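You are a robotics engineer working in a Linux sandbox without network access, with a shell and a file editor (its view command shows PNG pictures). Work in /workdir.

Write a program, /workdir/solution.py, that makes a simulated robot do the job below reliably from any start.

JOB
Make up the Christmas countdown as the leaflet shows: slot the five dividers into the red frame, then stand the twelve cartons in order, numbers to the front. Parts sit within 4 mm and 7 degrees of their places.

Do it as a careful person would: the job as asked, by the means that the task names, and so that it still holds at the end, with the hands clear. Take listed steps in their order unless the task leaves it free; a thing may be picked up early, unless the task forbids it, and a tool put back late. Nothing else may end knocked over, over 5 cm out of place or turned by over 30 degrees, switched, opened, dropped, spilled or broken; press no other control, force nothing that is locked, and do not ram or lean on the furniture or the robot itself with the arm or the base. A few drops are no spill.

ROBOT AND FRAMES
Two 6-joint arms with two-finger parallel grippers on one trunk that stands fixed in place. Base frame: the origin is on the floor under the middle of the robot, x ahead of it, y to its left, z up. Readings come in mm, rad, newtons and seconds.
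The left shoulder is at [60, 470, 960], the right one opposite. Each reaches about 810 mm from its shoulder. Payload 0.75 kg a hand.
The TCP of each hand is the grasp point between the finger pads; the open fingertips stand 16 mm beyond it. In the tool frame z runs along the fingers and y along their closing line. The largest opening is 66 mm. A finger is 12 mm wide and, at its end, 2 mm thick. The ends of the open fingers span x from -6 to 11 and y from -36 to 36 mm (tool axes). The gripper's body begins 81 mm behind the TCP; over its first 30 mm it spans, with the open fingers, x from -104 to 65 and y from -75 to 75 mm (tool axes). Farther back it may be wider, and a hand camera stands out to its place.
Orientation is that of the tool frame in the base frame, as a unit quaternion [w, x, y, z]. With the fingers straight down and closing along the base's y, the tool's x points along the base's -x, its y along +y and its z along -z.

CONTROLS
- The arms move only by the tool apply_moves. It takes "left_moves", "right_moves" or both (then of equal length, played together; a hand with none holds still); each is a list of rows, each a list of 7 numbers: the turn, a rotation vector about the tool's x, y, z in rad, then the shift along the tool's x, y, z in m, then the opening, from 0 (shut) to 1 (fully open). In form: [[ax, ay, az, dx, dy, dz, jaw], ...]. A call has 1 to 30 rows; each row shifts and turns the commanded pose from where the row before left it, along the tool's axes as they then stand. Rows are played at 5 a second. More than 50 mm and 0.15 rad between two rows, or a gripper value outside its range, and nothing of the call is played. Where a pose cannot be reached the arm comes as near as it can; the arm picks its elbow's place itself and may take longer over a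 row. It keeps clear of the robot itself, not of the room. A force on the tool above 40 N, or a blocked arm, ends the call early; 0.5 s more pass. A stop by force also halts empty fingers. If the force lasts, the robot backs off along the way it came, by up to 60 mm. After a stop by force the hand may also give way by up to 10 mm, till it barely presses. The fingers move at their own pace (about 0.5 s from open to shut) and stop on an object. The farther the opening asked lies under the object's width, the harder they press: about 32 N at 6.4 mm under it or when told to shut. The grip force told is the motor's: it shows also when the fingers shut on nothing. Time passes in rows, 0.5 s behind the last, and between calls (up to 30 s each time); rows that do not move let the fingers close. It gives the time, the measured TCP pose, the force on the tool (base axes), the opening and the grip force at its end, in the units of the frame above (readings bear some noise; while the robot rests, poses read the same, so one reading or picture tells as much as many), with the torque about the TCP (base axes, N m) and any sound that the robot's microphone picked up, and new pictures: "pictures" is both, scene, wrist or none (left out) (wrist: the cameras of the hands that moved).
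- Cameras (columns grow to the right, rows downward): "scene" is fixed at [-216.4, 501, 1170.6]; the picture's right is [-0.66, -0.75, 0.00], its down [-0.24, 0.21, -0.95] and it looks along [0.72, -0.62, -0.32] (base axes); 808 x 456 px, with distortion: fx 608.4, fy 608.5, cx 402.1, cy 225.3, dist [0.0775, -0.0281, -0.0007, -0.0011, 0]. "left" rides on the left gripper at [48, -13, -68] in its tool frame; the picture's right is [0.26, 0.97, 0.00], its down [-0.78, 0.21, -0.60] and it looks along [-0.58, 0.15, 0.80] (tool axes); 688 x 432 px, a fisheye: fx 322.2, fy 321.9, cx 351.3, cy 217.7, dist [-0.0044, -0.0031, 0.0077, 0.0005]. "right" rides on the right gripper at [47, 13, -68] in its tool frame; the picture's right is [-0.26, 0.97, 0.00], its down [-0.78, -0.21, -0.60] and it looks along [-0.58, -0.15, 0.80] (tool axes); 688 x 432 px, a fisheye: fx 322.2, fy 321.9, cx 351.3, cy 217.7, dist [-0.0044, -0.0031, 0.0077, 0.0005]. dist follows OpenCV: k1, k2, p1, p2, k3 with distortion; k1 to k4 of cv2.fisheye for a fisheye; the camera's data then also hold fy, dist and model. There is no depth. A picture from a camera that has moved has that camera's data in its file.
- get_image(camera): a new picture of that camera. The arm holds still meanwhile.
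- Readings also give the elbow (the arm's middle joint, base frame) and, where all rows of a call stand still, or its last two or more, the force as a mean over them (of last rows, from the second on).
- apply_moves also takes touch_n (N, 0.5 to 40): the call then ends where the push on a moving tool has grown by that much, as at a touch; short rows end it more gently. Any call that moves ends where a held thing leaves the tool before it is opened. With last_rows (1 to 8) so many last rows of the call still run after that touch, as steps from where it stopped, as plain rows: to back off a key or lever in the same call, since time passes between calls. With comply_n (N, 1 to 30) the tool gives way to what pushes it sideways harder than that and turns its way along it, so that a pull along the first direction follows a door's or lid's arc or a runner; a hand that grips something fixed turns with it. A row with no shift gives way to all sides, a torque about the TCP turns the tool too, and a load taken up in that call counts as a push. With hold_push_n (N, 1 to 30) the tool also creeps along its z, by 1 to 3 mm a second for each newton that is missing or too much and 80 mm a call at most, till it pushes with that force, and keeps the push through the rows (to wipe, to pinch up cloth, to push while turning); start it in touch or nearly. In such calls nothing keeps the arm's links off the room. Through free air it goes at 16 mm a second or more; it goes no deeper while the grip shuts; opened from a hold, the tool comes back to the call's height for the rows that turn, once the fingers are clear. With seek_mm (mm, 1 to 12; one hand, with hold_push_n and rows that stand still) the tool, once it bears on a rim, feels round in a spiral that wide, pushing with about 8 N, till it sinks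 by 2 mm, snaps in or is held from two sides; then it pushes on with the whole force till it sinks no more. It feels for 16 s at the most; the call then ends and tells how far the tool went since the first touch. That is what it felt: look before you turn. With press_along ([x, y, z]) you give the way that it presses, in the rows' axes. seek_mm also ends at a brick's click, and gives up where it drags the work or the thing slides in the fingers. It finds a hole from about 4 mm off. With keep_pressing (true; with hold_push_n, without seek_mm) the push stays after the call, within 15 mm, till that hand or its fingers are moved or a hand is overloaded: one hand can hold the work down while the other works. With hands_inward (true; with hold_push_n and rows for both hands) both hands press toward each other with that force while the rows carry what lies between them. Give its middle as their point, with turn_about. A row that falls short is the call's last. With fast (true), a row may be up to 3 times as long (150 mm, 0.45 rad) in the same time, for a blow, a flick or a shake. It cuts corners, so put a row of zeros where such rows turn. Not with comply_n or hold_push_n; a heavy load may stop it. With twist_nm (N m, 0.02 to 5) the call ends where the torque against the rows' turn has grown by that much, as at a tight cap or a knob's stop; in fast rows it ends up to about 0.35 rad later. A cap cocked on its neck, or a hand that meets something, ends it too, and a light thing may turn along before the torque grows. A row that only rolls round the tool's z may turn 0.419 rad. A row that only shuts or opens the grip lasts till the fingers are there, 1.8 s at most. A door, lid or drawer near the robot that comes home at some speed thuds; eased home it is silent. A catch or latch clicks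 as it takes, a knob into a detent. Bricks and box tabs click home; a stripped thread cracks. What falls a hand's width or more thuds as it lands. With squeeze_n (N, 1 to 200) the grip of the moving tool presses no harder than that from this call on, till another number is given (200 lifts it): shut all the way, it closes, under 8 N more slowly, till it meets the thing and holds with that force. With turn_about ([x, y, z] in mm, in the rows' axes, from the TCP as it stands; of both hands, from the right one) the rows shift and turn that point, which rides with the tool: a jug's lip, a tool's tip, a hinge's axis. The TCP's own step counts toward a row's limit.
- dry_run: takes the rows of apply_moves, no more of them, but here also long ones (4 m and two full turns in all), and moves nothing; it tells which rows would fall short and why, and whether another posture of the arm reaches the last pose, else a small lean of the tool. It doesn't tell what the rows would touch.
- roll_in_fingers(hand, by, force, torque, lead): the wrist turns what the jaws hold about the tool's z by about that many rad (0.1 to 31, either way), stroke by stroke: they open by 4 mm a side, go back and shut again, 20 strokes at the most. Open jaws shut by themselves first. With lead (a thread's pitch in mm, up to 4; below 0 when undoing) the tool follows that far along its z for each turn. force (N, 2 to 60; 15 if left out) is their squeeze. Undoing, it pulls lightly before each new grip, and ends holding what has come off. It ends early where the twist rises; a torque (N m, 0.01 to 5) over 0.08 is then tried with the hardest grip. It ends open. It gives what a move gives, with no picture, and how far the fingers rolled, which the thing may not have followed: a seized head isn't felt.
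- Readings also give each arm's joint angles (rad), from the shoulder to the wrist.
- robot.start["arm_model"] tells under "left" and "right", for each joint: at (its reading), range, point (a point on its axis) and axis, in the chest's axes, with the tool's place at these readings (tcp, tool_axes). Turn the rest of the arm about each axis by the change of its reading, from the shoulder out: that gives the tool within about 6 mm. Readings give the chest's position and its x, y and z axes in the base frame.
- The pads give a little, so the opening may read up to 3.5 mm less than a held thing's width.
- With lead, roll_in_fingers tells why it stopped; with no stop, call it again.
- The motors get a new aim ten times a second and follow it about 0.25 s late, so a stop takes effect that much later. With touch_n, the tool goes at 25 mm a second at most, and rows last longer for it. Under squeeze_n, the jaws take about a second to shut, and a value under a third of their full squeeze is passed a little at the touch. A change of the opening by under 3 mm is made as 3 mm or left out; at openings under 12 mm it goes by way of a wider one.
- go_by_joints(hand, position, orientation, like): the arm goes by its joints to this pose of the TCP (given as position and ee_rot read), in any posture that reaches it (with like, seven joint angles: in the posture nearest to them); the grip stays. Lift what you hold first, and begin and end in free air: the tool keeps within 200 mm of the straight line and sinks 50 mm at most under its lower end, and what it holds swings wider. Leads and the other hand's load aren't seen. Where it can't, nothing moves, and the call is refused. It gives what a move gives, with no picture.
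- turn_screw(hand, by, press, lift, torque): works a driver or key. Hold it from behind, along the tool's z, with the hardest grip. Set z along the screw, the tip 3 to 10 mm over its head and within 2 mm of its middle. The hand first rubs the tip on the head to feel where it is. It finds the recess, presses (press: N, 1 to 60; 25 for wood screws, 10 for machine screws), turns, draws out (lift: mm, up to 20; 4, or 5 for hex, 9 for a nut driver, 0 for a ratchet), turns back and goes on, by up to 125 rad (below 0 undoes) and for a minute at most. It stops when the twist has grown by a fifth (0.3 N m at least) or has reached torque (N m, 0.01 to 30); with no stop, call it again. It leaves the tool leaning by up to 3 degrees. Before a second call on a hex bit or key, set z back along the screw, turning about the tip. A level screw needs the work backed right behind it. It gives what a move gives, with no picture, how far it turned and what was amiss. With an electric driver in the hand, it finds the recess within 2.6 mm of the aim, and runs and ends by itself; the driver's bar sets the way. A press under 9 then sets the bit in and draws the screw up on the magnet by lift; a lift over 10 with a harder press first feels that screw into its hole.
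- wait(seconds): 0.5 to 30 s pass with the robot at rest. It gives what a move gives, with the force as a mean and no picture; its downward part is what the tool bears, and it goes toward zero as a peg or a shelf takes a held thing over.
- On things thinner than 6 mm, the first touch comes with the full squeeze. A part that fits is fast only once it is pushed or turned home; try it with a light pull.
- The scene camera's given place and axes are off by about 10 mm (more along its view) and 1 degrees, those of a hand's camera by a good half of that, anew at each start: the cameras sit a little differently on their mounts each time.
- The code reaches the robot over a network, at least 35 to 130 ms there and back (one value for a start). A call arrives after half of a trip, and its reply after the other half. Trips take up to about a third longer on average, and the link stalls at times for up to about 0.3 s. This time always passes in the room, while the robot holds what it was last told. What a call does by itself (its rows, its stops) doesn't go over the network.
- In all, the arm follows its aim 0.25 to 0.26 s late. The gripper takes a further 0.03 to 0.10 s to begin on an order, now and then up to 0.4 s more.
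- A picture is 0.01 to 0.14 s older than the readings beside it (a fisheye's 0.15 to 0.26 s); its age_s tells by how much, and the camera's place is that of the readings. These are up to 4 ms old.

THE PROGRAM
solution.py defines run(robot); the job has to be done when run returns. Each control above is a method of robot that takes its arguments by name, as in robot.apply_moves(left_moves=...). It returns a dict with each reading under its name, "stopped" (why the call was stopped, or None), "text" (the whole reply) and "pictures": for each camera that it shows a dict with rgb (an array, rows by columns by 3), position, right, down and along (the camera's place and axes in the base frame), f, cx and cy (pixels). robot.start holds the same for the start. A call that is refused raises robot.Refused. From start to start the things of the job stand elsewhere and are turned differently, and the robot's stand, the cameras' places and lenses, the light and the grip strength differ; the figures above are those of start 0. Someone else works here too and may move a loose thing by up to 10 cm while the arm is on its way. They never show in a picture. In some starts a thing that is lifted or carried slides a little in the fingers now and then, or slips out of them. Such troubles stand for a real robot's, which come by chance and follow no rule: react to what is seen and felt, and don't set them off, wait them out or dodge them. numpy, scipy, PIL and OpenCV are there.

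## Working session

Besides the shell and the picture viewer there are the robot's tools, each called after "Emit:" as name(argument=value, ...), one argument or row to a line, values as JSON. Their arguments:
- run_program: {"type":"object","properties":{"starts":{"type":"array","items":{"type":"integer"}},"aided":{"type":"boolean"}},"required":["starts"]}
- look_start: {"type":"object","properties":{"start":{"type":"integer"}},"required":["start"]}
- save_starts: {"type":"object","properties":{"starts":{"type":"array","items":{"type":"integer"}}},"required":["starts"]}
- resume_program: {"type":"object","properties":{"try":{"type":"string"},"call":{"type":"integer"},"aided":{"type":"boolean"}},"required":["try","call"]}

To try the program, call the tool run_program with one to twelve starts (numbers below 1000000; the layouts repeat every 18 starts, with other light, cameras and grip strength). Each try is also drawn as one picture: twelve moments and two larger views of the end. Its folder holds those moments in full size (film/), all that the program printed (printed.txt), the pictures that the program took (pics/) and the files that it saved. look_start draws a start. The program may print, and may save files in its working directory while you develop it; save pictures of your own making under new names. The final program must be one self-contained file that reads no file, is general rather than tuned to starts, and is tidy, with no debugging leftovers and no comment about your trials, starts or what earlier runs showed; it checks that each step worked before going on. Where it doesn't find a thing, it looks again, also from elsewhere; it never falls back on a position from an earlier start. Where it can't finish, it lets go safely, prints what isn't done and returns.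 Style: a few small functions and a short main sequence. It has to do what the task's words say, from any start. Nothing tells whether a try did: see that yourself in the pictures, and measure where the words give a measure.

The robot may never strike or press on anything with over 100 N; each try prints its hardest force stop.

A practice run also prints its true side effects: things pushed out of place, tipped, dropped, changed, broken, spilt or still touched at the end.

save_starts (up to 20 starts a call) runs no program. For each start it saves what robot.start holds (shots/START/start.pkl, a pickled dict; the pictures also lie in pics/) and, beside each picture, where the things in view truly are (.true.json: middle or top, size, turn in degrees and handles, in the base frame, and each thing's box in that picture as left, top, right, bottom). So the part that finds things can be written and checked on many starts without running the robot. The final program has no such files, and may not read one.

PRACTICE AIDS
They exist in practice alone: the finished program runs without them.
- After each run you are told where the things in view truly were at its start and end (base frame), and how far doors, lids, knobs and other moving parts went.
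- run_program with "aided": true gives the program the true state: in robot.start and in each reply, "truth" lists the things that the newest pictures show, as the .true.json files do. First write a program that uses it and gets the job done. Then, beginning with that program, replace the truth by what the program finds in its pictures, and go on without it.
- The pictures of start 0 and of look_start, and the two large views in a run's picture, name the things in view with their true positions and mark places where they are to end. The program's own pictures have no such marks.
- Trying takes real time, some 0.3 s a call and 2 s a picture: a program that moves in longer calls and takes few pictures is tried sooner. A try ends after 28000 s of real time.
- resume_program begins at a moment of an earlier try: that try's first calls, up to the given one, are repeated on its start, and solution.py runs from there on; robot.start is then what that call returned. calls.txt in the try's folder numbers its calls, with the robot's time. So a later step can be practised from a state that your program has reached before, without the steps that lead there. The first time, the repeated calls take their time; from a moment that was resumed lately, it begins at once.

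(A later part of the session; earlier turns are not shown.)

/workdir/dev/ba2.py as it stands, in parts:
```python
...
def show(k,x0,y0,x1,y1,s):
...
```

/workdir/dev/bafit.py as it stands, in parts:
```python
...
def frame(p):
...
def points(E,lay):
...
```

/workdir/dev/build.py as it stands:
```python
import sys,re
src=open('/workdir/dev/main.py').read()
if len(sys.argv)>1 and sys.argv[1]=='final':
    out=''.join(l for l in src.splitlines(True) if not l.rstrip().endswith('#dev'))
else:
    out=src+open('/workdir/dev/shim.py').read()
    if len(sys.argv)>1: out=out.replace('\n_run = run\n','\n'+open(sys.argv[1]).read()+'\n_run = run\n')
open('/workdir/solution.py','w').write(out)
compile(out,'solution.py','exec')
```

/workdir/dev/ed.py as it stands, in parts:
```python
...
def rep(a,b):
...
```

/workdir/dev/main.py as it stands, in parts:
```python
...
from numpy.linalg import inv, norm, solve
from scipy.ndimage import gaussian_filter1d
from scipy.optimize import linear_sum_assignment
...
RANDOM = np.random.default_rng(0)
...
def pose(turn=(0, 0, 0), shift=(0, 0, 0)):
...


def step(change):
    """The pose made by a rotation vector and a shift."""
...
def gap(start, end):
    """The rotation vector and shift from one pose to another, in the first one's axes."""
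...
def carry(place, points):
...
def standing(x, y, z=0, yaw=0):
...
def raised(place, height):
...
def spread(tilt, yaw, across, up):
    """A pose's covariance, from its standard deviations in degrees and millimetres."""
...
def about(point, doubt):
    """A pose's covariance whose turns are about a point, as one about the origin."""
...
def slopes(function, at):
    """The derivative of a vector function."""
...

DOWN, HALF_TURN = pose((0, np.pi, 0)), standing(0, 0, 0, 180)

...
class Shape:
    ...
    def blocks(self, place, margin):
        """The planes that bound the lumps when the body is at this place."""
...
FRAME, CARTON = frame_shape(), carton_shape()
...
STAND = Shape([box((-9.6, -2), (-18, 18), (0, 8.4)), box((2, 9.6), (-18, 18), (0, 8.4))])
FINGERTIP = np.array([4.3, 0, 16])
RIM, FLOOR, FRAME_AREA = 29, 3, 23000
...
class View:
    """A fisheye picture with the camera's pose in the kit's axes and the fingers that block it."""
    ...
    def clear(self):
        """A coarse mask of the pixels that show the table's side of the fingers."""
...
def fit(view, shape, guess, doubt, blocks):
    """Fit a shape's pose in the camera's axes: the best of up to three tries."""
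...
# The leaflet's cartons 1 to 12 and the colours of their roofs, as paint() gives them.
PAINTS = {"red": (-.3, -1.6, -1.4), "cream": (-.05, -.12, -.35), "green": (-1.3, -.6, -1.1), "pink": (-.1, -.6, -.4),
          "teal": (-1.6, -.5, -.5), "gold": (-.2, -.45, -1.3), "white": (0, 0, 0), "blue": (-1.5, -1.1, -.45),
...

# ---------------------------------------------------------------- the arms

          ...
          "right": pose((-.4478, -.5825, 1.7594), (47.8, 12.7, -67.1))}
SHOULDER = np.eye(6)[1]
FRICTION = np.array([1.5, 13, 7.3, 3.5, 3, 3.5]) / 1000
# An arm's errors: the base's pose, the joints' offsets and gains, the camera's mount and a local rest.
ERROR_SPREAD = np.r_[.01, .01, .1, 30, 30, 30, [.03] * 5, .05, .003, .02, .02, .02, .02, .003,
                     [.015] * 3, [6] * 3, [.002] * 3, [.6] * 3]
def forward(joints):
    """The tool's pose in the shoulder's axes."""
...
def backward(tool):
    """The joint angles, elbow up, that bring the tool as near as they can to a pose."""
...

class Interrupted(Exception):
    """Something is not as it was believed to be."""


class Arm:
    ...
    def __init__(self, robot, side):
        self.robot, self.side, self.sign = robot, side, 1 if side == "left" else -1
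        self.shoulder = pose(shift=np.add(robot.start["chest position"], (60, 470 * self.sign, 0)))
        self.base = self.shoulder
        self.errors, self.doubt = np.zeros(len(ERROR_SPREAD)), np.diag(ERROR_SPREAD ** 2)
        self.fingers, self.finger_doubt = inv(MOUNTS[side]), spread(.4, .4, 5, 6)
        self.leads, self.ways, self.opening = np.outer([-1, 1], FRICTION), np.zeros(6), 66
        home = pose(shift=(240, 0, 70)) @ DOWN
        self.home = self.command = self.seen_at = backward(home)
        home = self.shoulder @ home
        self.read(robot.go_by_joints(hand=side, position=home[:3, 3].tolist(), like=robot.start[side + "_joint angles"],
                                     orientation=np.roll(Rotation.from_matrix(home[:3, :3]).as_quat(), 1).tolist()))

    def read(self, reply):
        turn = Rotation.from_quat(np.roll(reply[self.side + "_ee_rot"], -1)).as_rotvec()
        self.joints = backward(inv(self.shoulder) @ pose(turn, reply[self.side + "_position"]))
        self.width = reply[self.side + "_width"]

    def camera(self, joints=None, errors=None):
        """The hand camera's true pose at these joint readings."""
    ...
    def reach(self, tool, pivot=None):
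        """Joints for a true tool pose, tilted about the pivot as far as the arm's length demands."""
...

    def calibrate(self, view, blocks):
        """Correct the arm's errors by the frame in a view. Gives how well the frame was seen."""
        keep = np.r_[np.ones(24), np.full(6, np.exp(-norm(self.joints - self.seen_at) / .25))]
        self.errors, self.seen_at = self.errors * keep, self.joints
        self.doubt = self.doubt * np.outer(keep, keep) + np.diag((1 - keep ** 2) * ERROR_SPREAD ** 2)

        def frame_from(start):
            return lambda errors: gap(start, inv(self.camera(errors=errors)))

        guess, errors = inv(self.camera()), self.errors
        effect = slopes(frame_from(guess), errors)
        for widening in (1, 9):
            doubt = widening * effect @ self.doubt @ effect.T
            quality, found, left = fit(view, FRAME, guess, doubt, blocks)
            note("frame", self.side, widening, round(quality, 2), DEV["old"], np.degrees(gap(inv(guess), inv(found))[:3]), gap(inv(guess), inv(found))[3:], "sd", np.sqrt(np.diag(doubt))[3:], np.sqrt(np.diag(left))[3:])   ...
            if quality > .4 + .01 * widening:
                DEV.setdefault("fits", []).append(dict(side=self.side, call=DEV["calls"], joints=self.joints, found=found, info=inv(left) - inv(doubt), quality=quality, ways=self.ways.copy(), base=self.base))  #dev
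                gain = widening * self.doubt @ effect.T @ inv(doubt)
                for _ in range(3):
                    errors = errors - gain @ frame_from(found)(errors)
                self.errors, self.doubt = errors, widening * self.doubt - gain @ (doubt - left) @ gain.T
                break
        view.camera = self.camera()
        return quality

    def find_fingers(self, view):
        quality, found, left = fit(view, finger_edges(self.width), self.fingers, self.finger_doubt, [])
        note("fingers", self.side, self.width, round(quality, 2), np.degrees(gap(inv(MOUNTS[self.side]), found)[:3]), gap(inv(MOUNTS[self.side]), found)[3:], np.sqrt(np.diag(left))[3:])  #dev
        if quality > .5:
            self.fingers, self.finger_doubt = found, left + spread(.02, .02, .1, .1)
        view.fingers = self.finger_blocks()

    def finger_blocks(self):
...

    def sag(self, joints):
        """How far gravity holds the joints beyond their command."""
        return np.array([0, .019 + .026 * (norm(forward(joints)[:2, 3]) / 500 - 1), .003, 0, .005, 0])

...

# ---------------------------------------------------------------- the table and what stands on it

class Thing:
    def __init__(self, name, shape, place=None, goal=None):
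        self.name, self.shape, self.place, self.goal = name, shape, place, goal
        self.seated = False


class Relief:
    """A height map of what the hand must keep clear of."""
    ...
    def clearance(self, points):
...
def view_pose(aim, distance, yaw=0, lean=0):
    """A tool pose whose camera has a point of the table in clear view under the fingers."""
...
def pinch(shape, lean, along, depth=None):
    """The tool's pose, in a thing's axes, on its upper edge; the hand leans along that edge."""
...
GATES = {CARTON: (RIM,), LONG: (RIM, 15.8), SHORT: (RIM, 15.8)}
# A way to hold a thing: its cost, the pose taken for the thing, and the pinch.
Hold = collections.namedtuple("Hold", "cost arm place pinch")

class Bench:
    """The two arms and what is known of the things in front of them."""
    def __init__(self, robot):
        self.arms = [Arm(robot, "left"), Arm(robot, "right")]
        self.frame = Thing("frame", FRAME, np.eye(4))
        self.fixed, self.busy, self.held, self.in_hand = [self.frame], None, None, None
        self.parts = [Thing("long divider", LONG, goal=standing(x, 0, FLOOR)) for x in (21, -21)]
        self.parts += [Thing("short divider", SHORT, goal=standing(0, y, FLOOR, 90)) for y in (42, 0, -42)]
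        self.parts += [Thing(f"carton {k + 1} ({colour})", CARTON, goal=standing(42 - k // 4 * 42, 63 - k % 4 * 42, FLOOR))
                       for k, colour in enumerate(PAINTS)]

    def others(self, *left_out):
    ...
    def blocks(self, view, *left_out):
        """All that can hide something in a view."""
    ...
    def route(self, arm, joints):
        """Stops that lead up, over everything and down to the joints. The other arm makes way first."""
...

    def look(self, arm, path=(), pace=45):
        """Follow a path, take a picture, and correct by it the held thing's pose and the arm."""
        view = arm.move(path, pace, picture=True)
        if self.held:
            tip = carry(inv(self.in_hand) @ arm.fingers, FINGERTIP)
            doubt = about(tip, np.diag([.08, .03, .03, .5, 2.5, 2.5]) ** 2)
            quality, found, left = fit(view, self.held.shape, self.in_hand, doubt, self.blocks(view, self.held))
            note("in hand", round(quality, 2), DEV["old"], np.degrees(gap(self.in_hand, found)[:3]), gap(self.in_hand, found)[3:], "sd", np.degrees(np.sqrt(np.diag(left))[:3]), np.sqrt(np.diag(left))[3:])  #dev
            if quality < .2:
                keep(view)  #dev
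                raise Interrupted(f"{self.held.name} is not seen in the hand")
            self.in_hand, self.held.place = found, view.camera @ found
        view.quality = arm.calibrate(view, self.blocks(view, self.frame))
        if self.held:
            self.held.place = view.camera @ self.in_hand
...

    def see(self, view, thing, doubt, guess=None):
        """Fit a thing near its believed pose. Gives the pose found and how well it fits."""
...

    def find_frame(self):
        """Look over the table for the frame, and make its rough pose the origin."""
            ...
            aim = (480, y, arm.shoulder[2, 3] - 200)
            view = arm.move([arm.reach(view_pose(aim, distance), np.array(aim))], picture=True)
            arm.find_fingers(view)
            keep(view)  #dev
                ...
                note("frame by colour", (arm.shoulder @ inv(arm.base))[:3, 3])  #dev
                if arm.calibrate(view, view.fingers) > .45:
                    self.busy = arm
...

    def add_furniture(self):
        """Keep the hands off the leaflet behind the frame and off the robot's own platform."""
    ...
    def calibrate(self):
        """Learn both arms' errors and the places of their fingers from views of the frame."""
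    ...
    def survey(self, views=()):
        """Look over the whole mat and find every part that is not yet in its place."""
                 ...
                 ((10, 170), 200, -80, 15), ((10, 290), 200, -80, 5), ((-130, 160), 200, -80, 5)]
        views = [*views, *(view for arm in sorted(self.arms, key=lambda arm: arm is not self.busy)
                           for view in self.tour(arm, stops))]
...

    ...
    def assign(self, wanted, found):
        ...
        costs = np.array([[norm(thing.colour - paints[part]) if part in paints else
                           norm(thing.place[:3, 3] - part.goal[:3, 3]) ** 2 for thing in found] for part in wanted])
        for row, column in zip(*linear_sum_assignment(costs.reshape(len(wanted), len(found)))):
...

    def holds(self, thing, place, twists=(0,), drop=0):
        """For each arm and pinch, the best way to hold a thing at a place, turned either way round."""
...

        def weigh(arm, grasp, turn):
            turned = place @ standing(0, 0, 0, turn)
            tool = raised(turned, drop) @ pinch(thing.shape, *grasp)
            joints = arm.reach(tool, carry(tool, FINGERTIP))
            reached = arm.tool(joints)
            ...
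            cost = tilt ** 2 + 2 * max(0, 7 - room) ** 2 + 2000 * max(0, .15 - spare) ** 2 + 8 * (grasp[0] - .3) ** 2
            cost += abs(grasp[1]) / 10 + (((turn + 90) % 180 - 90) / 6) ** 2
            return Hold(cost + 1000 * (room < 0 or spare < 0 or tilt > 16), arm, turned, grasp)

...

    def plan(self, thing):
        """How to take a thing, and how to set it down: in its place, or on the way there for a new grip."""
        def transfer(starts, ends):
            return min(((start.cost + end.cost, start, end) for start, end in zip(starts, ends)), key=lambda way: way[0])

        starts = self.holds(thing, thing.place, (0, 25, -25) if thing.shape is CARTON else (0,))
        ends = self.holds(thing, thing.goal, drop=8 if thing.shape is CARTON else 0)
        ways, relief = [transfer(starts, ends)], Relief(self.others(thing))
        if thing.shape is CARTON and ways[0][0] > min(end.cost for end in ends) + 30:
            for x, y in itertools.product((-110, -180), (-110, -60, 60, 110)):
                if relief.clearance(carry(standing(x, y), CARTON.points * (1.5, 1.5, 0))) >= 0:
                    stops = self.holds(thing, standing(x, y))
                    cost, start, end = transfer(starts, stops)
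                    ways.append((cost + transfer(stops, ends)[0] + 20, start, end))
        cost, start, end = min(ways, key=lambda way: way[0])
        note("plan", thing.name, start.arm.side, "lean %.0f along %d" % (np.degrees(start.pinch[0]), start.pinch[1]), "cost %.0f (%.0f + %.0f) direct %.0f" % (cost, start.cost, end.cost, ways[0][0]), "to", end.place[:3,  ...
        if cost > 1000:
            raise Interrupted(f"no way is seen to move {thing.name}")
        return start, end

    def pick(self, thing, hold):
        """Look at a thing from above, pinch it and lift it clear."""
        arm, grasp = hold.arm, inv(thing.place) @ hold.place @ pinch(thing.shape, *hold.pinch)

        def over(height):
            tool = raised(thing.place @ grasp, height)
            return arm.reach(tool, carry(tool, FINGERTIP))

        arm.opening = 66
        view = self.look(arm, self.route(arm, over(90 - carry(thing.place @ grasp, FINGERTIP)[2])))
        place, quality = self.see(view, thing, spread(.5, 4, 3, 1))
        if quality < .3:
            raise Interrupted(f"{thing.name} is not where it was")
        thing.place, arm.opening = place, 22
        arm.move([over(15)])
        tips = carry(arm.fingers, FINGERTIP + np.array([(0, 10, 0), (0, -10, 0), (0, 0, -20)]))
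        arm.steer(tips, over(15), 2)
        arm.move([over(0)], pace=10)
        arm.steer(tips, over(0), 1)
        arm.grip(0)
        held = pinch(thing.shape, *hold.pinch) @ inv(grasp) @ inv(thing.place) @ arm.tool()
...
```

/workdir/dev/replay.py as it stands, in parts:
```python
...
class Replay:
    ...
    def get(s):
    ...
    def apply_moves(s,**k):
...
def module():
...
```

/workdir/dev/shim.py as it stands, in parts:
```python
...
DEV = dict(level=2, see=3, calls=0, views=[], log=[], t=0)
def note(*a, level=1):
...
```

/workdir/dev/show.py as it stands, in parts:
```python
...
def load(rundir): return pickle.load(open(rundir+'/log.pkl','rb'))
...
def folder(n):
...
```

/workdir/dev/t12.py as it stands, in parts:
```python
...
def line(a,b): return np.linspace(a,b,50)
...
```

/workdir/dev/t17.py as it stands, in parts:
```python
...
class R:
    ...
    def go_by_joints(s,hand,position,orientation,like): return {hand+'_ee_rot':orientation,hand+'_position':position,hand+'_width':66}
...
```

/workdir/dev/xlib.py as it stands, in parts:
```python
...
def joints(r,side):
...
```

```bash
cd /workdir/dev; cat > t27.py <<'EOF'
import replay,show,numpy as np,sys
from scipy.spatial.transform import Rotation
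from numpy.linalg import inv
m=replay.module(); np.set_printoptions(precision=3,suppress=True,linewidth=220)
L=show.load(show.folder(sys.argv[1]))['log']; side=sys.argv[2]; a,b=int(sys.argv[3]),int(sys.argv[4])
sh=m.pose(shift=np.add(L[0][2]['chest position'],(60,470*(1 if side=='left' else -1),0)))
sg=np.array([-1,1,1,-1,1,-1]) if side=='left' else np.ones(6)
for i,(n,k,r) in enumerate(L):
    if n=='go_by_joints' and k['hand']==side: cmd=inv(sh)@m.pose(Rotation.from_quat(np.roll(k['orientation'],-1)).as_rotvec(),k['position'])
    for row in k.get(side+'_moves',[]): cmd=cmd@m.step(np.array(row[:6])*(1,1,1,1000,1000,1000))
    if a<=i<=b:
        q=np.array(r[side+'_joint angles'])[[0,1,3,4,5,6]]*sg
        print(i,'cmd',m.backward(cmd),'r %.1f'%np.linalg.norm(m.carry(cmd,(0,0,-200))),'lag',(1000*(q-m.backward(cmd))).round(),r[side+'_wrist_force'],r[side+'_width'],r['stopped'])
EOF
python t27.py 9_2 right 246 262; python show.py 9_2 2 1.2 249 261
```

```text
246 cmd [ 1.055  1.103  0.571 -0.136  1.688  2.606] r 595.2 lag [-3.  4. 19.  2. -4.  0.] [-8.7, -15.6, 1.6] 1.7 None
247 cmd [ 1.048  1.059  0.553 -0.13   1.723  2.602] r 596.2 lag [ 4. 41. 14. -4.  0.  2.] [0.8, 1.3, -6.0] 1.7 None
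248 cmd [ 0.715  1.02   0.502 -0.2    1.767  2.24 ] r 598.8 lag [ 1.  8.  2.  1.  3. -2.] [-8.1, -5.8, 1.6] 1.7 None
249 cmd [ 0.723  1.026  0.616 -0.207  1.641  2.269] r 592.5 lag [-6.  4. 14.  5. -4. -2.] [6.4, 4.9, 2.4] 1.7 None
250 cmd [ 0.723  1.048  0.575 -0.199  1.666  2.269] r 595.0 lag [ -2. -13.  55.  -3. -27.  -0.] [-17.4, -16.1, -0.9] 1.7 None
251 cmd [ 0.723  1.048  0.606 -0.199  1.666  2.277] r 593.2 lag [ -2.  -3.  14.  -2. -11.  -5.] [9.3, 9.3, 5.7] 1.7 None
252 cmd [ 0.723  1.048  0.589 -0.199  1.666  2.281] r 594.2 lag [-2.  1. 22. -2. -4. -5.] [-13.0, -9.6, 2.3] 1.7 None
253 cmd [ 0.723  1.051  0.577 -0.199  1.666  2.282] r 594.9 lag [ 0.  3. 25. -0. -8.  1.] [-16.4, -14.7, -0.1] 1.7 None
254 cmd [ 0.723  1.015  0.58  -0.211  1.666  2.274] r 594.7 lag [ 0. 37.  6.  3.  3.  2.] [-2.4, -2.1, -5.5] 1.7 None
255 cmd [ 0.723  1.057  0.564 -0.204  1.666  2.27 ] r 595.6 lag [ 0.  4. 19.  3. -4. -1.] [-17.3, -16.5, 0.7] 1.7 None
256 cmd [ 0.723  1.057  0.559 -0.21   1.678  2.27 ] r 595.9 lag [  0.   4.  24.   2. -11.  -1.] [-12.4, -10.3, 0.7] 1.7 None
257 cmd [ 0.723  1.057  0.556 -0.21   1.682  2.27 ] r 596.0 lag [ 0.  9. 16.  2. -1.  1.] [-16.0, -13.1, -1.4] 1.7 None
258 cmd [ 0.723  1.057  0.545 -0.21   1.682  2.27 ] r 596.6 lag [ 0. 11. 19.  2.  2.  1.] [-14.5, -12.8, 0.1] 1.7 None
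259 cmd [ 0.723  1.082  0.545 -0.21   1.682  2.27 ] r 596.6 lag [  0. -10.  20.   1. -10.   2.] [-8.5, -7.4, 7.8] 1.7 None
260 cmd [ 0.715  1.084  0.618 -0.199  1.604  2.28 ] r 592.4 lag [  6. -30. -18. -10.  21.  -6.] [5.9, 7.2, 29.6] 2.0 None
261 cmd [ 0.715  1.084  0.618 -0.199  1.604  2.28 ] r 592.4 lag [  6. -30. -18. -10.  17.  -6.] [5.2, 7.3, 29.6] 2.0 None
262 cmd [ 0.715  1.084  0.618 -0.199  1.604  2.28 ] r 592.4 lag [  9. -33.   2. -14.   3.  -4.] [17.2, 15.5, 0.5] 16.0 None
```

View /workdir/dev/a.png

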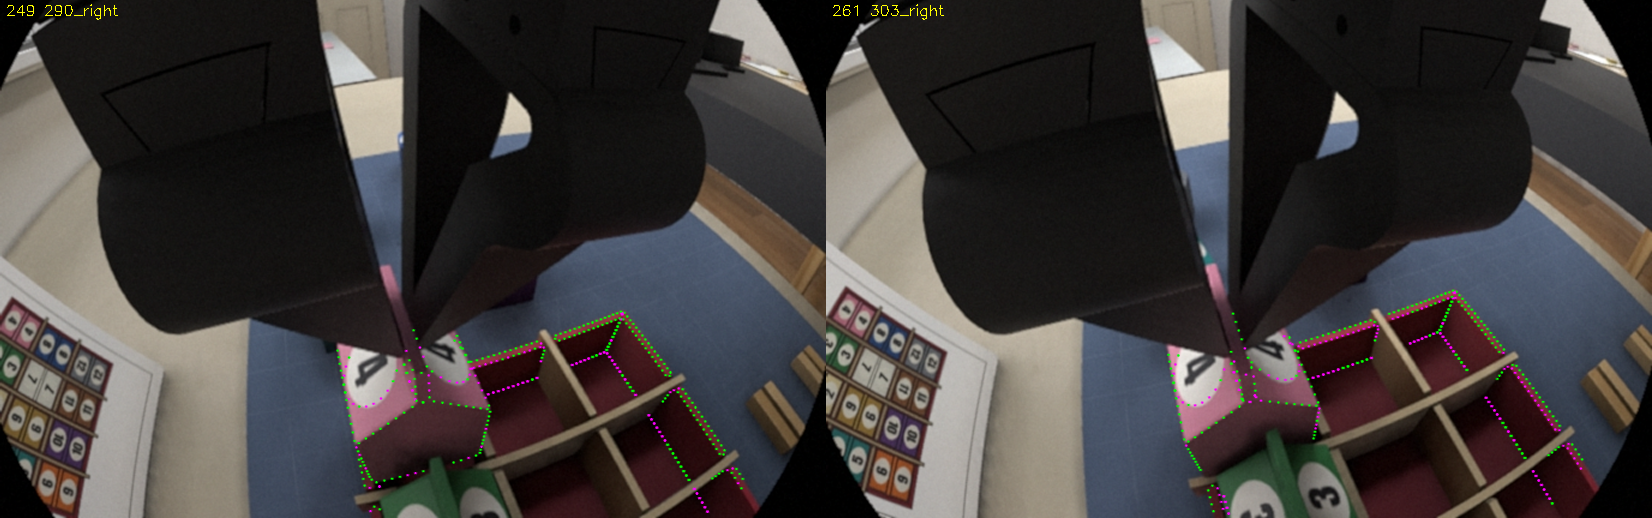

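```bash
cd /workdir/dev; grep -v "move\|steer" ../runs/009_start9/notes.txt | tail -5 | cut -c1-200; grep "gold" ../runs/009_start9/notes.txt | head -2;  grep -v "move\|steer" ../runs/009_start0/notes.txt | tail -16 | cut -c1-200; c=$(tail -1 ../runs/009_start9/notes.txt | sed 's/^\[\([0-9]*\).*/\1/'); python show.py 9_9 1 1.2 $c; cp a.png b.png;  c=$(tail -1 ../runs/009_start0/notes.txt | sed 's/^\[\([0-9]*\).*/\1/'); python show.py 9_0 1 1.2 $c; python -c "
import cv2,numpy as np
cv2.imwrite('a.png',np.hstack([cv2.imread('b.png'),cv2.imread('a.png')]))"
```

```text
[310 609] see carton 5 (teal) 0.53 [-0.15  0.19  1.15] [-1.62 -0.64  0.66]
[310 609] RESULT carton 5 (teal) 0.53 [-1.62 -0.64  0.66] [-0.15  0.19  1.15]
[310 609] plan carton 6 (gold) left lean 15 along 0 cost 0 (0 + 0) direct 0 to [ 0. 21.  3.] twist 0
[311 614] frame left 1 0.5 [0.5  0.5  0.5  0.66] [-0.31  0.01 -0.1 ] [-1.06 -0.36 -0.26] sd [1.84 1.3  1.53] [0.33 0.9  0.51]
[311 614] see carton 6 (gold) 0.15 [0.2  0.29 0.98] [ 5.81 -2.04  0.54]
[35 113] assigned carton 6 (gold) (array([502.5, 386. , 741.2]), -42.6) 0.22
[310 609] plan carton 6 (gold) left lean 15 along 0 cost 0 (0 + 0) direct 0 to [ 0. 21.  3.] twist 0
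[199 392] frame right 9 0 [0 0] [0. 0. 0.] [0. 0. 0.] sd [3.21 3.44 2.71] [3.21 3.44 2.71]
[199 392] see short divider 0.46 [-0.08 -0.5  -0.04] [2.08 0.25 0.37]
[204 399] pinched 1.8 lean 34.9 along -7.9 height 18.7 lateral -0.2
[206 406] in hand 0.46 [0.46 0.45 0.46 0.67] [ 0.45 -0.56  0.37] [0.28 0.2  0.27] sd [0.76 0.38 0.34] [0.19 0.8  0.7 ]
[206 406] frame right 1 0.81 [0.81 0.82] [ 0.02  0.01 -0.11] [-0.88 -0.24 -1.41] sd [0.76 0.8  0.67] [0.14 0.09 0.1 ]
[207 408] in hand 0.48 [0.48 0.48 0.48 0.72] [-0.    0.25 -0.04] [0.12 0.57 0.52] sd [0.72 0.34 0.32] [0.18 0.71 0.61]
[207 408] frame right 1 0.66 [0.66 0.67] [-0.09 -0.05  0.04] [-0.29 -0.39 -0.16] sd [0.43 0.44 0.41] [0.12 0.1  0.08]
[215 418] gate 29 lowest 19.7 [-1.73  1.88 17.63] [ 0.87  0.56 -0.23]
[225 430] gate 15.8 lowest 15.9 [ 0.48 -2.35 13.71] [-0.79  0.87  0.04]
[226 432] down 3.000024912590039 lowest 14.9 [ 1.77 -4.24 13.09] [-1.14 -0.14  0.25]
[227 433] in hand 0.4 [0.4  0.39 0.39 0.82] [0.95 0.65 0.16] [-0.1   0.3   0.47] sd [0.79 0.32 0.35] [0.2  2.51 0.61]
[227 433] frame right 1 0.44 [0.44 0.44 0.43 0.48] [-0.08 -0.07 -0.11] [-0.9   0.21 -0.42] sd [0.45 0.46 0.44] [0.19 0.14 0.1 ]
[227 433] down 3.000024912590039 lowest 16.5 [ 1.07 -4.1  13.89] [-0.33  0.5   0.3 ]
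[230 437] frame right 1 0.68 [0.68 0.67] [ 0.11 -0.25  0.1 ] [-1.36 -0.08 -1.14] sd [0.62 0.62 0.55] [0.14 0.1  0.14]
[230 437] see short divider 0.16 [-1.66 -0.78  0.64] [-0.88 -0.55  3.34]
[230 437] RESULT short divider 0.16 [-0.88 -0.55  3.34] [-1.66 -0.78  0.64]
```

View /workdir/dev/a.png

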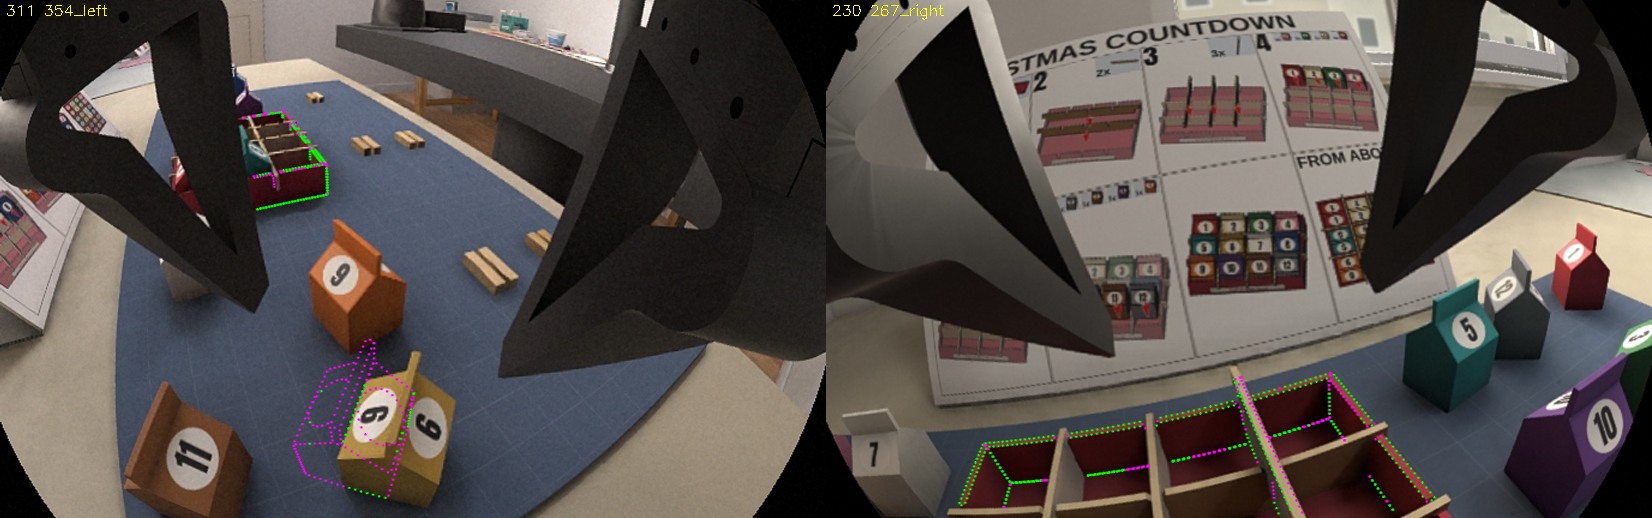

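```bash
cd /workdir/dev; cp main.py main_v1.py; cat ed.py; cat > e1.py <<'EOF'
from ed import *
rep("from scipy.ndimage import", "from scipy.linalg import block_diag\nfrom scipy.ndimage import")
rep("DOWN, HALF_TURN = pose((0, np.pi, 0)), standing(0, 0, 0, 180)", "DOWN = pose((0, np.pi, 0))")
rep("SHOULDER = np.eye(6)[1]\n", "")
s = open('main.py').read()
a = s.index('PAINTS = {'); b = s.index('# ---------------------------------------------------------------- the arms')
s = s[:a] + '''PAINTS = {"red": (-.29, -1.47, -1.28), "cream": (-.07, -.13, -.3), "green": (-1.2, -.62, -1.03),
          "pink": (-.12, -.54, -.35), "teal": (-1.43, -.56, -.54), "gold": (-.3, -.5, -1.2),
          "white": (-.04, -.04, -.04), "blue": (-1.47, -1.01, -.46), "orange": (-.12, -.68, -1.42),
          "purple": (-.78, -1.15, -.54), "brown": (-.53, -.91, -1.32), "grey": (-.55, -.52, -.43)}


''' + s[b:]
a = s.index('        self.leads, self.ways, self.opening'); b = s.index('    def read(self, reply):')
s = s[:a] + '''        self.ways, self.bias, self.opening = np.zeros(6), np.zeros(4), 66
        self.home = self.seen_at = backward(pose(shift=(240, 0, 70)) @ DOWN)
        self.restart(self.home, robot.start)

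    def restart(self, joints, reply):
        """Go to these joints by an absolute order, so that the rows to come start from a known command."""
        tool = self.shoulder @ forward(joints)
        orientation = np.roll(Rotation.from_matrix(tool[:3, :3]).as_quat(), 1)
        self.read(self.robot.go_by_joints(hand=self.side, position=tool[:3, 3].tolist(), orientation=orientation.tolist(),
                                          like=reply[self.side + "_joint angles"]))
        self.command = self.aim = joints

''' + s[b:]
a = s.index('    def calibrate(self, view, blocks):'); b = s.index('    def find_fingers(self, view):')
s = s[:a] + '''    def calibrate(self, view, frame, blocks):
        """Correct the arm's errors and the frame's pose by the frame in a view. Gives how well it was seen."""
        keep = np.r_[np.ones(24), np.full(6, np.exp(-norm(self.joints - self.seen_at) / .25))]
        self.errors, self.seen_at = self.errors * keep, self.joints
        self.doubt = self.doubt * np.outer(keep, keep) + np.diag((1 - keep ** 2) * ERROR_SPREAD ** 2)

        def frame_from(start):
            return lambda state: gap(start, inv(self.camera(errors=state[:-6])) @ frame.place @ step(state[-6:]))

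        guess, state = inv(self.camera()) @ frame.place, np.r_[self.errors, np.zeros(6)]
        effect = slopes(frame_from(guess), state)
        for widening in (1, 9):
            before = widening * block_diag(self.doubt, frame.doubt)
            doubt = effect @ before @ effect.T
            quality, found, left = fit(view, FRAME, guess, doubt, blocks)
            note("frame", self.side, widening, round(quality, 2), np.degrees(gap(inv(guess), inv(found))[:3]), gap(inv(guess), inv(found))[3:], "sd", np.sqrt(np.diag(doubt))[3:], np.sqrt(np.diag(left))[3:], "at", gap(np.eye(4), frame.place)[2:5] * (57.3, 1, 1))  #dev
            if quality > .4 + .01 * widening:
                gain = before @ effect.T @ inv(doubt)
                for _ in range(3):
                    state = state - gain @ frame_from(found)(state)
                after = before - gain @ (doubt - left) @ gain.T
                self.errors, self.doubt = state[:-6], after[:-6, :-6]
                frame.place, frame.doubt = frame.place @ step(state[-6:]), after[-6:, -6:]
                break
        view.camera = self.camera()
        return quality

''' + s[b:]
a = s.index('    def sag(self, joints):'); b = s.index('# ---------------------------------------------------------------- the table')
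s = s[:a] + '''    def led(self, joints):
        """The command that brings the joints to these angles against friction and gravity."""
        sag = np.array([0, .019 + .026 * (norm(forward(joints)[:2, 3]) / 500 - 1), .003, 0, .005, 0])
        return joints + self.ways * FRICTION - sag

    def play(self, commands, **options):
        """Play a list of joint commands as rows."""
        rows = [(gap(*pair) / (1, 1, 1, 1000, 1000, 1000)).tolist() + [self.opening / 66]
                for pair in itertools.pairwise(map(forward, [self.command, *commands]))]
        reply = self.robot.apply_moves(**{self.side + "_moves": rows}, **options)
        self.read(reply)
        self.command = commands[-1]
        if reply["stopped"] or "out of reach" in reply["text"]:
            note("STOPPED", reply["stopped"], [line for line in reply["text"].splitlines() if ":" not in line[:22]])  #dev
            self.command = self.joints
            raise Interrupted(reply["stopped"] or "a pose was out of reach")
        return reply

    def move(self, path, pace=45):
        """Go through the joint stops of a path, at most so many millimetres a row."""
        start, commands = self.joints, [self.command]
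        for end in path:
            moving = abs(end - start) > 5e-4
            self.ways = np.where(moving, np.sign(end - start), self.ways)
            first, last = (np.where(moving, self.led(joints), commands[-1]) for joints in (start, end))
            start, commands = end, commands + stretch(first, last, pace)
        commands = commands[1:] + commands[-1:]
        for first in range(0, len(commands), 30):
            self.play(commands[first:first + 30])
        self.aim, self.bias = path[-1], np.zeros(4)

    def miss(self, pivot):
        """By how much the last move missed its aim at a point: x, y and z, and the yaw in degrees."""
        error = self.tool() @ inv(self.tool(self.aim))
        return np.r_[carry(error, pivot) - pivot, np.degrees(error[1, 0])]

    def ease(self, tool, pivot):
        """A short step on down to a tool pose. It keeps the joints' leads and makes up for the last miss."""
        miss = self.miss(pivot)
        self.bias -= .7 * miss * (abs(miss) > (.4, .4, 1.2, .4))
        biased = standing(*pivot + self.bias[:3], self.bias[3]) @ pose(shift=-pivot) @ tool
        commands = stretch(self.command, self.led(self.reach(biased, pivot + self.bias[:3])), 4)
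        reply = self.play(commands[1:] + commands[-1:])
        self.aim = self.reach(tool, pivot)
        note("   ease", pivot[2].round(1), self.miss(pivot).round(1), "bias", self.bias.round(1), "fz", reply[self.side + "_wrist_force"][2], "elbow %.2f" % self.joints[2], level=2)  #dev
        return self.miss(pivot)

    def grip(self, opening):
        self.opening = opening
        self.play([self.command] * 3)

    def picture(self):
        reply = self.play([self.command], pictures="wrist")
        return View(reply["pictures"][self.side], self.camera(), self.finger_blocks())


''' + s[b:]
s = s.replace('''class Interrupted(Exception):''', '''def stretch(first, last, pace):
    """Joint angles from the first to the last, starting and ending gently, at most so many millimetres apart."""
    for count in itertools.count(2):
        stops = first + np.outer(.5 - .5 * np.cos(np.linspace(0, np.pi, count)), last - first)
        rows = np.array([gap(*pair) for pair in itertools.pairwise(map(forward, stops))])
        if norm(rows[:, :3], axis=1).max() < .14 and norm(rows[:, 3:], axis=1).max() < pace:
            return list(stops)


class Interrupted(Exception):''')
s = s.replace('''        self.width = reply[self.side + "_width"]''', '''        self.width, self.reply = reply[self.side + "_width"], reply''')
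s = s.replace('''    def __init__(self, name, shape, place=None, goal=None):
        self.name, self.shape, self.place, self.goal = name, shape, place, goal
        self.seated = False
''', '''    """A body and its believed pose. A part also has its slot, which is a pose in the frame's axes."""

    def __init__(self, name, shape, place=None, slot=None):
        self.name, self.shape, self.place, self.slot = name, shape, place, slot
        self.seated, self.doubt = False, np.zeros((6, 6))
''')
s = s.replace("goal=standing(", "slot=standing(").replace("part.goal[:3, 3]", "part.slot[:3, 3]")
s = s.replace('''# A way to hold a thing: its cost, the pose taken for the thing, and the pinch.
Hold = collections.namedtuple("Hold", "cost arm place pinch")''', '''# A way to hold a thing: its cost, the arm, the turn of the hand about the thing, and the pinch.
Hold = collections.namedtuple("Hold", "cost arm turn pinch")''')
a = s.index('    def look(self, arm, path=(), pace=45):'); b = s.index('    def see(self, view')
s = s[:a] + '''    def look(self, arm, path=()):
        """Follow a path, take a picture, and correct by it the arm, the frame and the held thing's pose."""
        if path:
            arm.move(path)
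        view = arm.picture()
        if self.held:
            self.see_held(view, arm)
        arm.calibrate(view, self.frame, self.blocks(view, self.frame))
        for part in self.parts:
            if part.seated:
                part.place = self.frame.place @ part.slot
        if self.held:
            self.held.place = view.camera @ self.in_hand
        keep(view)  #dev
        return view

    def see_held(self, view, arm):
        """Find how the held thing sits in the fingers, between which it can slide and swivel."""
        tip = carry(inv(self.in_hand) @ arm.fingers, FINGERTIP)
        for widening in (1, 12):
            doubt = about(tip, np.diag([.08, .03, .03, .5, 2.5, 2.5]) ** 2 * (widening, 1, 1, 1, widening, widening))
            quality, found, left = fit(view, self.held.shape, self.in_hand, doubt, self.blocks(view, self.held))
            note("in hand", widening, round(quality, 2), np.degrees(gap(self.in_hand, found)[:3]), gap(self.in_hand, found)[3:], "sd", np.degrees(np.sqrt(np.diag(left))[:3]), np.sqrt(np.diag(left))[3:])  #dev
            if quality > (.3 if self.held.shape is CARTON else .2):
                self.in_hand = found
                break
        self.held.place = view.camera @ self.in_hand

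''' + s[b:]
s = s.replace('''            view = arm.move([arm.reach(view_pose(aim, distance), np.array(aim))], picture=True)
''', '''            arm.move([arm.reach(view_pose(aim, distance), np.array(aim))])
            view = arm.picture()
''').replace("arm.calibrate(view, view.fingers)", "arm.calibrate(view, self.frame, view.fingers)")
s = s.replace('''        def weigh(arm, grasp, turn):
            turned = place @ standing(0, 0, 0, turn)
            tool = raised(turned, drop) @ pinch(thing.shape, *grasp)
''', '''        def weigh(arm, grasp, turn):
            tool = raised(place, drop) @ standing(0, 0, 0, turn) @ pinch(thing.shape, *grasp)
''').replace('''            cost += abs(grasp[1]) / 10 + (((turn + 90) % 180 - 90) / 6) ** 2
            return Hold(cost + 1000 * (room < 0 or spare < 0 or tilt > 16), arm, turned, grasp)''',
'''            cost += abs(grasp[1]) / 10 + (((turn + 90) % 180 - 90) / 6) ** 2 + 30 * max(0, 1 - joints[2]) ** 2
            return Hold(cost + 1000 * (room < 0 or spare < 0 or tilt > 16), arm, standing(0, 0, 0, turn), grasp)''')
a = s.index('    def plan(self, thing):')
s = s[:a] + '''    def plan(self, thing):
        """How to take a thing, how to set it down, and where: in its slot, or on the way there for a new grip."""
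        def transfer(starts, ends):
            return min(((start.cost + end.cost, start, end) for start, end in zip(starts, ends)), key=lambda way: way[0])

        starts = self.holds(thing, thing.place, (0, 25, -25) if thing.shape is CARTON else (0,))
        ends = self.holds(thing, self.frame.place @ thing.slot, drop=8 if thing.shape is CARTON else 0)
        ways, relief = [(*transfer(starts, ends), thing.slot)], Relief(self.others(thing))
        if thing.shape is CARTON and ways[0][0] > min(end.cost for end in ends) + 30:
            for spot in itertools.starmap(standing, itertools.product((-110, -180), (-110, -60, 60, 110))):
                if relief.clearance(carry(self.frame.place @ spot, CARTON.points * (1.5, 1.5, 0))) >= 0:
                    stops = self.holds(thing, self.frame.place @ spot)
                    cost, start, end = transfer(starts, stops)
                    ways.append((cost + transfer(stops, ends)[0] + 20, start, end, spot))
        cost, start, end, spot = min(ways, key=lambda way: way[0])
        note("plan", thing.name, start.arm.side, "lean %.0f along %d" % (np.degrees(start.pinch[0]), start.pinch[1]), "cost %.0f (%.0f + %.0f) direct %.0f" % (cost, start.cost, end.cost, ways[0][0]), "to", spot[:3, 3], "twist %.0f" % np.degrees(norm(gap(np.eye(4), start.turn)[:3])))  #dev
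        if cost > 1000:
            raise Interrupted(f"no way is seen to move {thing.name}")
        return start, end, spot

    def confirm(self, view, thing):
        """Find a thing again near its believed pose."""
        for doubt in (spread(.5, 4, 3, 1), spread(.5, 12, 10, 1)):
            place, quality = self.see(view, thing, doubt)
            if quality > .3:
                thing.place = place
                return
        raise Interrupted(f"{thing.name} is not where it was")

    def pick(self, thing, hold):
        """Look at a thing from above, pinch it and lift it clear."""
        arm, grasp = hold.arm, hold.turn @ pinch(thing.shape, *hold.pinch)

        def over(height):
            tool = raised(thing.place @ grasp, height)
            return tool, carry(tool, FINGERTIP)

        arm.opening = 66
        self.confirm(self.look(arm, self.route(arm, arm.reach(*over(90 - over(0)[1][2])))), thing)
        arm.opening = 22
        arm.move([arm.reach(*over(18))], pace=25)
        for height in (12, 6, 0, 0, 0):
            miss = arm.ease(*over(height))
            if not height and (abs(miss[:3]) < (1.5, 1.5, 2)).all():
                break
        arm.grip(0)
        if not .8 < arm.width < 4:
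            raise Interrupted(f"the fingers missed {thing.name}")
        held = inv(thing.place @ hold.turn) @ arm.tool()
        _, along, height = carry(held, FINGERTIP)
        lean = np.arctan2(-held[1, 2], -held[2, 2])
        self.held = thing
        self.in_hand = arm.fingers @ inv(pinch(thing.shape, lean, along, thing.shape.points[:, 2].max() - height))
        note("pinched", arm.width, "lean %.1f along %.1f height %.1f lateral %.1f" % (np.degrees(lean), along, height, _))  #dev
        arm.move([arm.reach(*over(14 if thing.place[2, 3] < FLOOR - 1 else RIM))], pace=10)

    def lower(self, arm, spot):
        """Bring the held thing down to a spot in the frame's axes. Gives whether it got there."""
        shape = self.held.shape
        gates = GATES[shape] if spot[2, 3] else ()

        def at(height):
            place = raised(self.frame.place @ spot, height - spot[2, 3])
            pivot = np.r_[place[:2, 3], max(height, (height + RIM) / 2) if gates else height]
            return place @ inv(self.in_hand) @ arm.fingers, pivot

        def lowest(joints):
            return carry(arm.camera(joints) @ self.in_hand, shape.points)[:, 2].min()

        self.look(arm, self.route(arm, arm.reach(*at(75 if shape is CARTON else 65))))
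        dip = RIM - lowest(arm.reach(*at(RIM)))
        top = dip + (RIM if gates else 0)
        arm.move([arm.reach(*at(top + 16))], pace=15)
        arm.ease(*at(top + 11))
        if gates:
            self.look(arm)
            arm.ease(*at(top + 7))
        end = spot[2, 3] + dip + 1
        if shape is CARTON and gates:
            end = max(end, RIM + dip - 45 / (dip + .1))
        for gate in gates:
            for height in (4.5, 3.5, 3, 2.5):
                if abs(arm.ease(*at(gate + dip + height))[:2]).max() < .8:
                    break
            self.frame.doubt = self.frame.doubt + spread(0, .3, .7, 0)
            if not any(arm.ease(*at(max(end, gate - dip - 6)))[2] < 3 for _ in range(2)):
                note("BLOCKED at", gate, "lowest %.1f" % lowest(arm.joints))  #dev
                self.look(arm)  #dev
                return False
        for height in np.linspace(arm.camera()[2] @ self.in_hand[:, 3], end, 3)[1:]:
            arm.ease(*at(height))
        self.look(arm)
        note("down", "dip %.1f end %.1f lowest %.1f" % (dip, end, lowest(arm.joints)), gap(self.frame.place @ spot, self.held.place)[3:], np.degrees(gap(self.frame.place @ spot, self.held.place)[:3]))  #dev
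        return lowest(arm.joints) < end - dip + 6

    def put(self, hold, spot):
        """Set the held thing down, feeling round a little where it catches, let go and see how it stands."""
        arm, thing = hold.arm, self.held
        for attempt in range(5):
            if self.lower(arm, standing(*RANDOM.normal(0, .3 * attempt, 2)) @ spot @ hold.turn):
                break
            arm.move([arm.reach(raised(arm.tool(), RIM))], pace=10)
        else:
            raise Interrupted(f"{thing.name} does not go in")
        arm.grip(16)
        self.held, tool = None, arm.tool()
        arm.move([arm.reach(raised(tool, 14))], pace=10)
        arm.opening, thing.place = 66, self.frame.place @ spot
        view = self.look(arm, [arm.reach(raised(tool, 95 - carry(tool, FINGERTIP)[2]))])
        place = self.frame.place @ spot
        for doubt in (spread(2, 2, 1, 2), spread(8, 5, 4, 10)):
            thing.place, quality = self.see(view, thing, doubt, place)
            if quality > .25:
                break
        else:
            raise Interrupted(f"{thing.name} is not seen where it was put")
        off = gap(place, thing.place)
        thing.seated = spot is thing.slot and norm(off[3:]) < 3.5 and norm(off[:3]) < np.radians(5)
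        note("RESULT", thing.name, thing.seated, round(quality, 2), off[3:], np.degrees(off[:3]))  #dev

    def recover(self):
        """After trouble: lift the hand away, letting go if it holds nothing."""
        arm = self.busy
        if not (self.held and .8 < arm.width < 4):
            self.held = None
            arm.grip(max(arm.opening, 16))
        arm.move([arm.reach(raised(arm.tool(), max(5, 130 - arm.tool()[2, 3])))], pace=15)
        arm.restart(arm.joints, arm.reply)

    def install(self, part):
        """Bring a part into its slot, looking everything over again after any trouble."""
        for _ in range(6):
            try:
                if not self.held:
                    if part.place is None:
                        self.survey()
                    if part.place is None:
                        continue
                    start, end, spot = self.plan(part)
                    self.pick(part, start)
                self.put(end, spot)
            except Interrupted as trouble:
                print(trouble)
                note("TROUBLE", trouble)  #dev
                self.recover()
                part.place = part.place if self.held else None
            if part.seated:
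                return
        raise Interrupted(f"{part.name} could not be put in its place")


def run(robot):
    bench = Bench(robot)
    try:
        bench.find_frame()
        views = bench.calibrate()
        bench.add_furniture()
        bench.survey(views)
        bench.fixed += [Thing("stand", STAND, part.place) for part in bench.parts[:5] if part.place is not None]
        DEV["see"] = 1  #dev
        for part in bench.parts:
            bench.install(part)
    except Interrupted as trouble:
        print("Not done:", trouble)
    bench.busy.move(bench.route(bench.busy, bench.busy.home))
'''
s = s.replace('''        views = [*views, *(view for arm''', '''        for arm in self.arms:
            arm.opening = 66
        views = [*views, *(view for arm''')
open('main.py', 'w').write(s)
EOF
python e1.py && python build.py && grep -n "goal\|steer\|leads" main.py
```

```text
P='/workdir/dev/main.py'
s=open(P).read()
def rep(a,b):
    global s
    assert s.count(a)==1,(s.count(a),a)
    s=s.replace(a,b); open(P,'w').write(s)
def between(a,b,new):
    global s
    assert s.count(a)==1,(s.count(a),a)
    i=s.index(a); j=s.index(b,i) if b else len(s); s=s[:i]+new+s[j:]; open(P,'w').write(s)
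625:        """A short step on down to a tool pose. It keeps the joints' leads and makes up for the last miss."""
```

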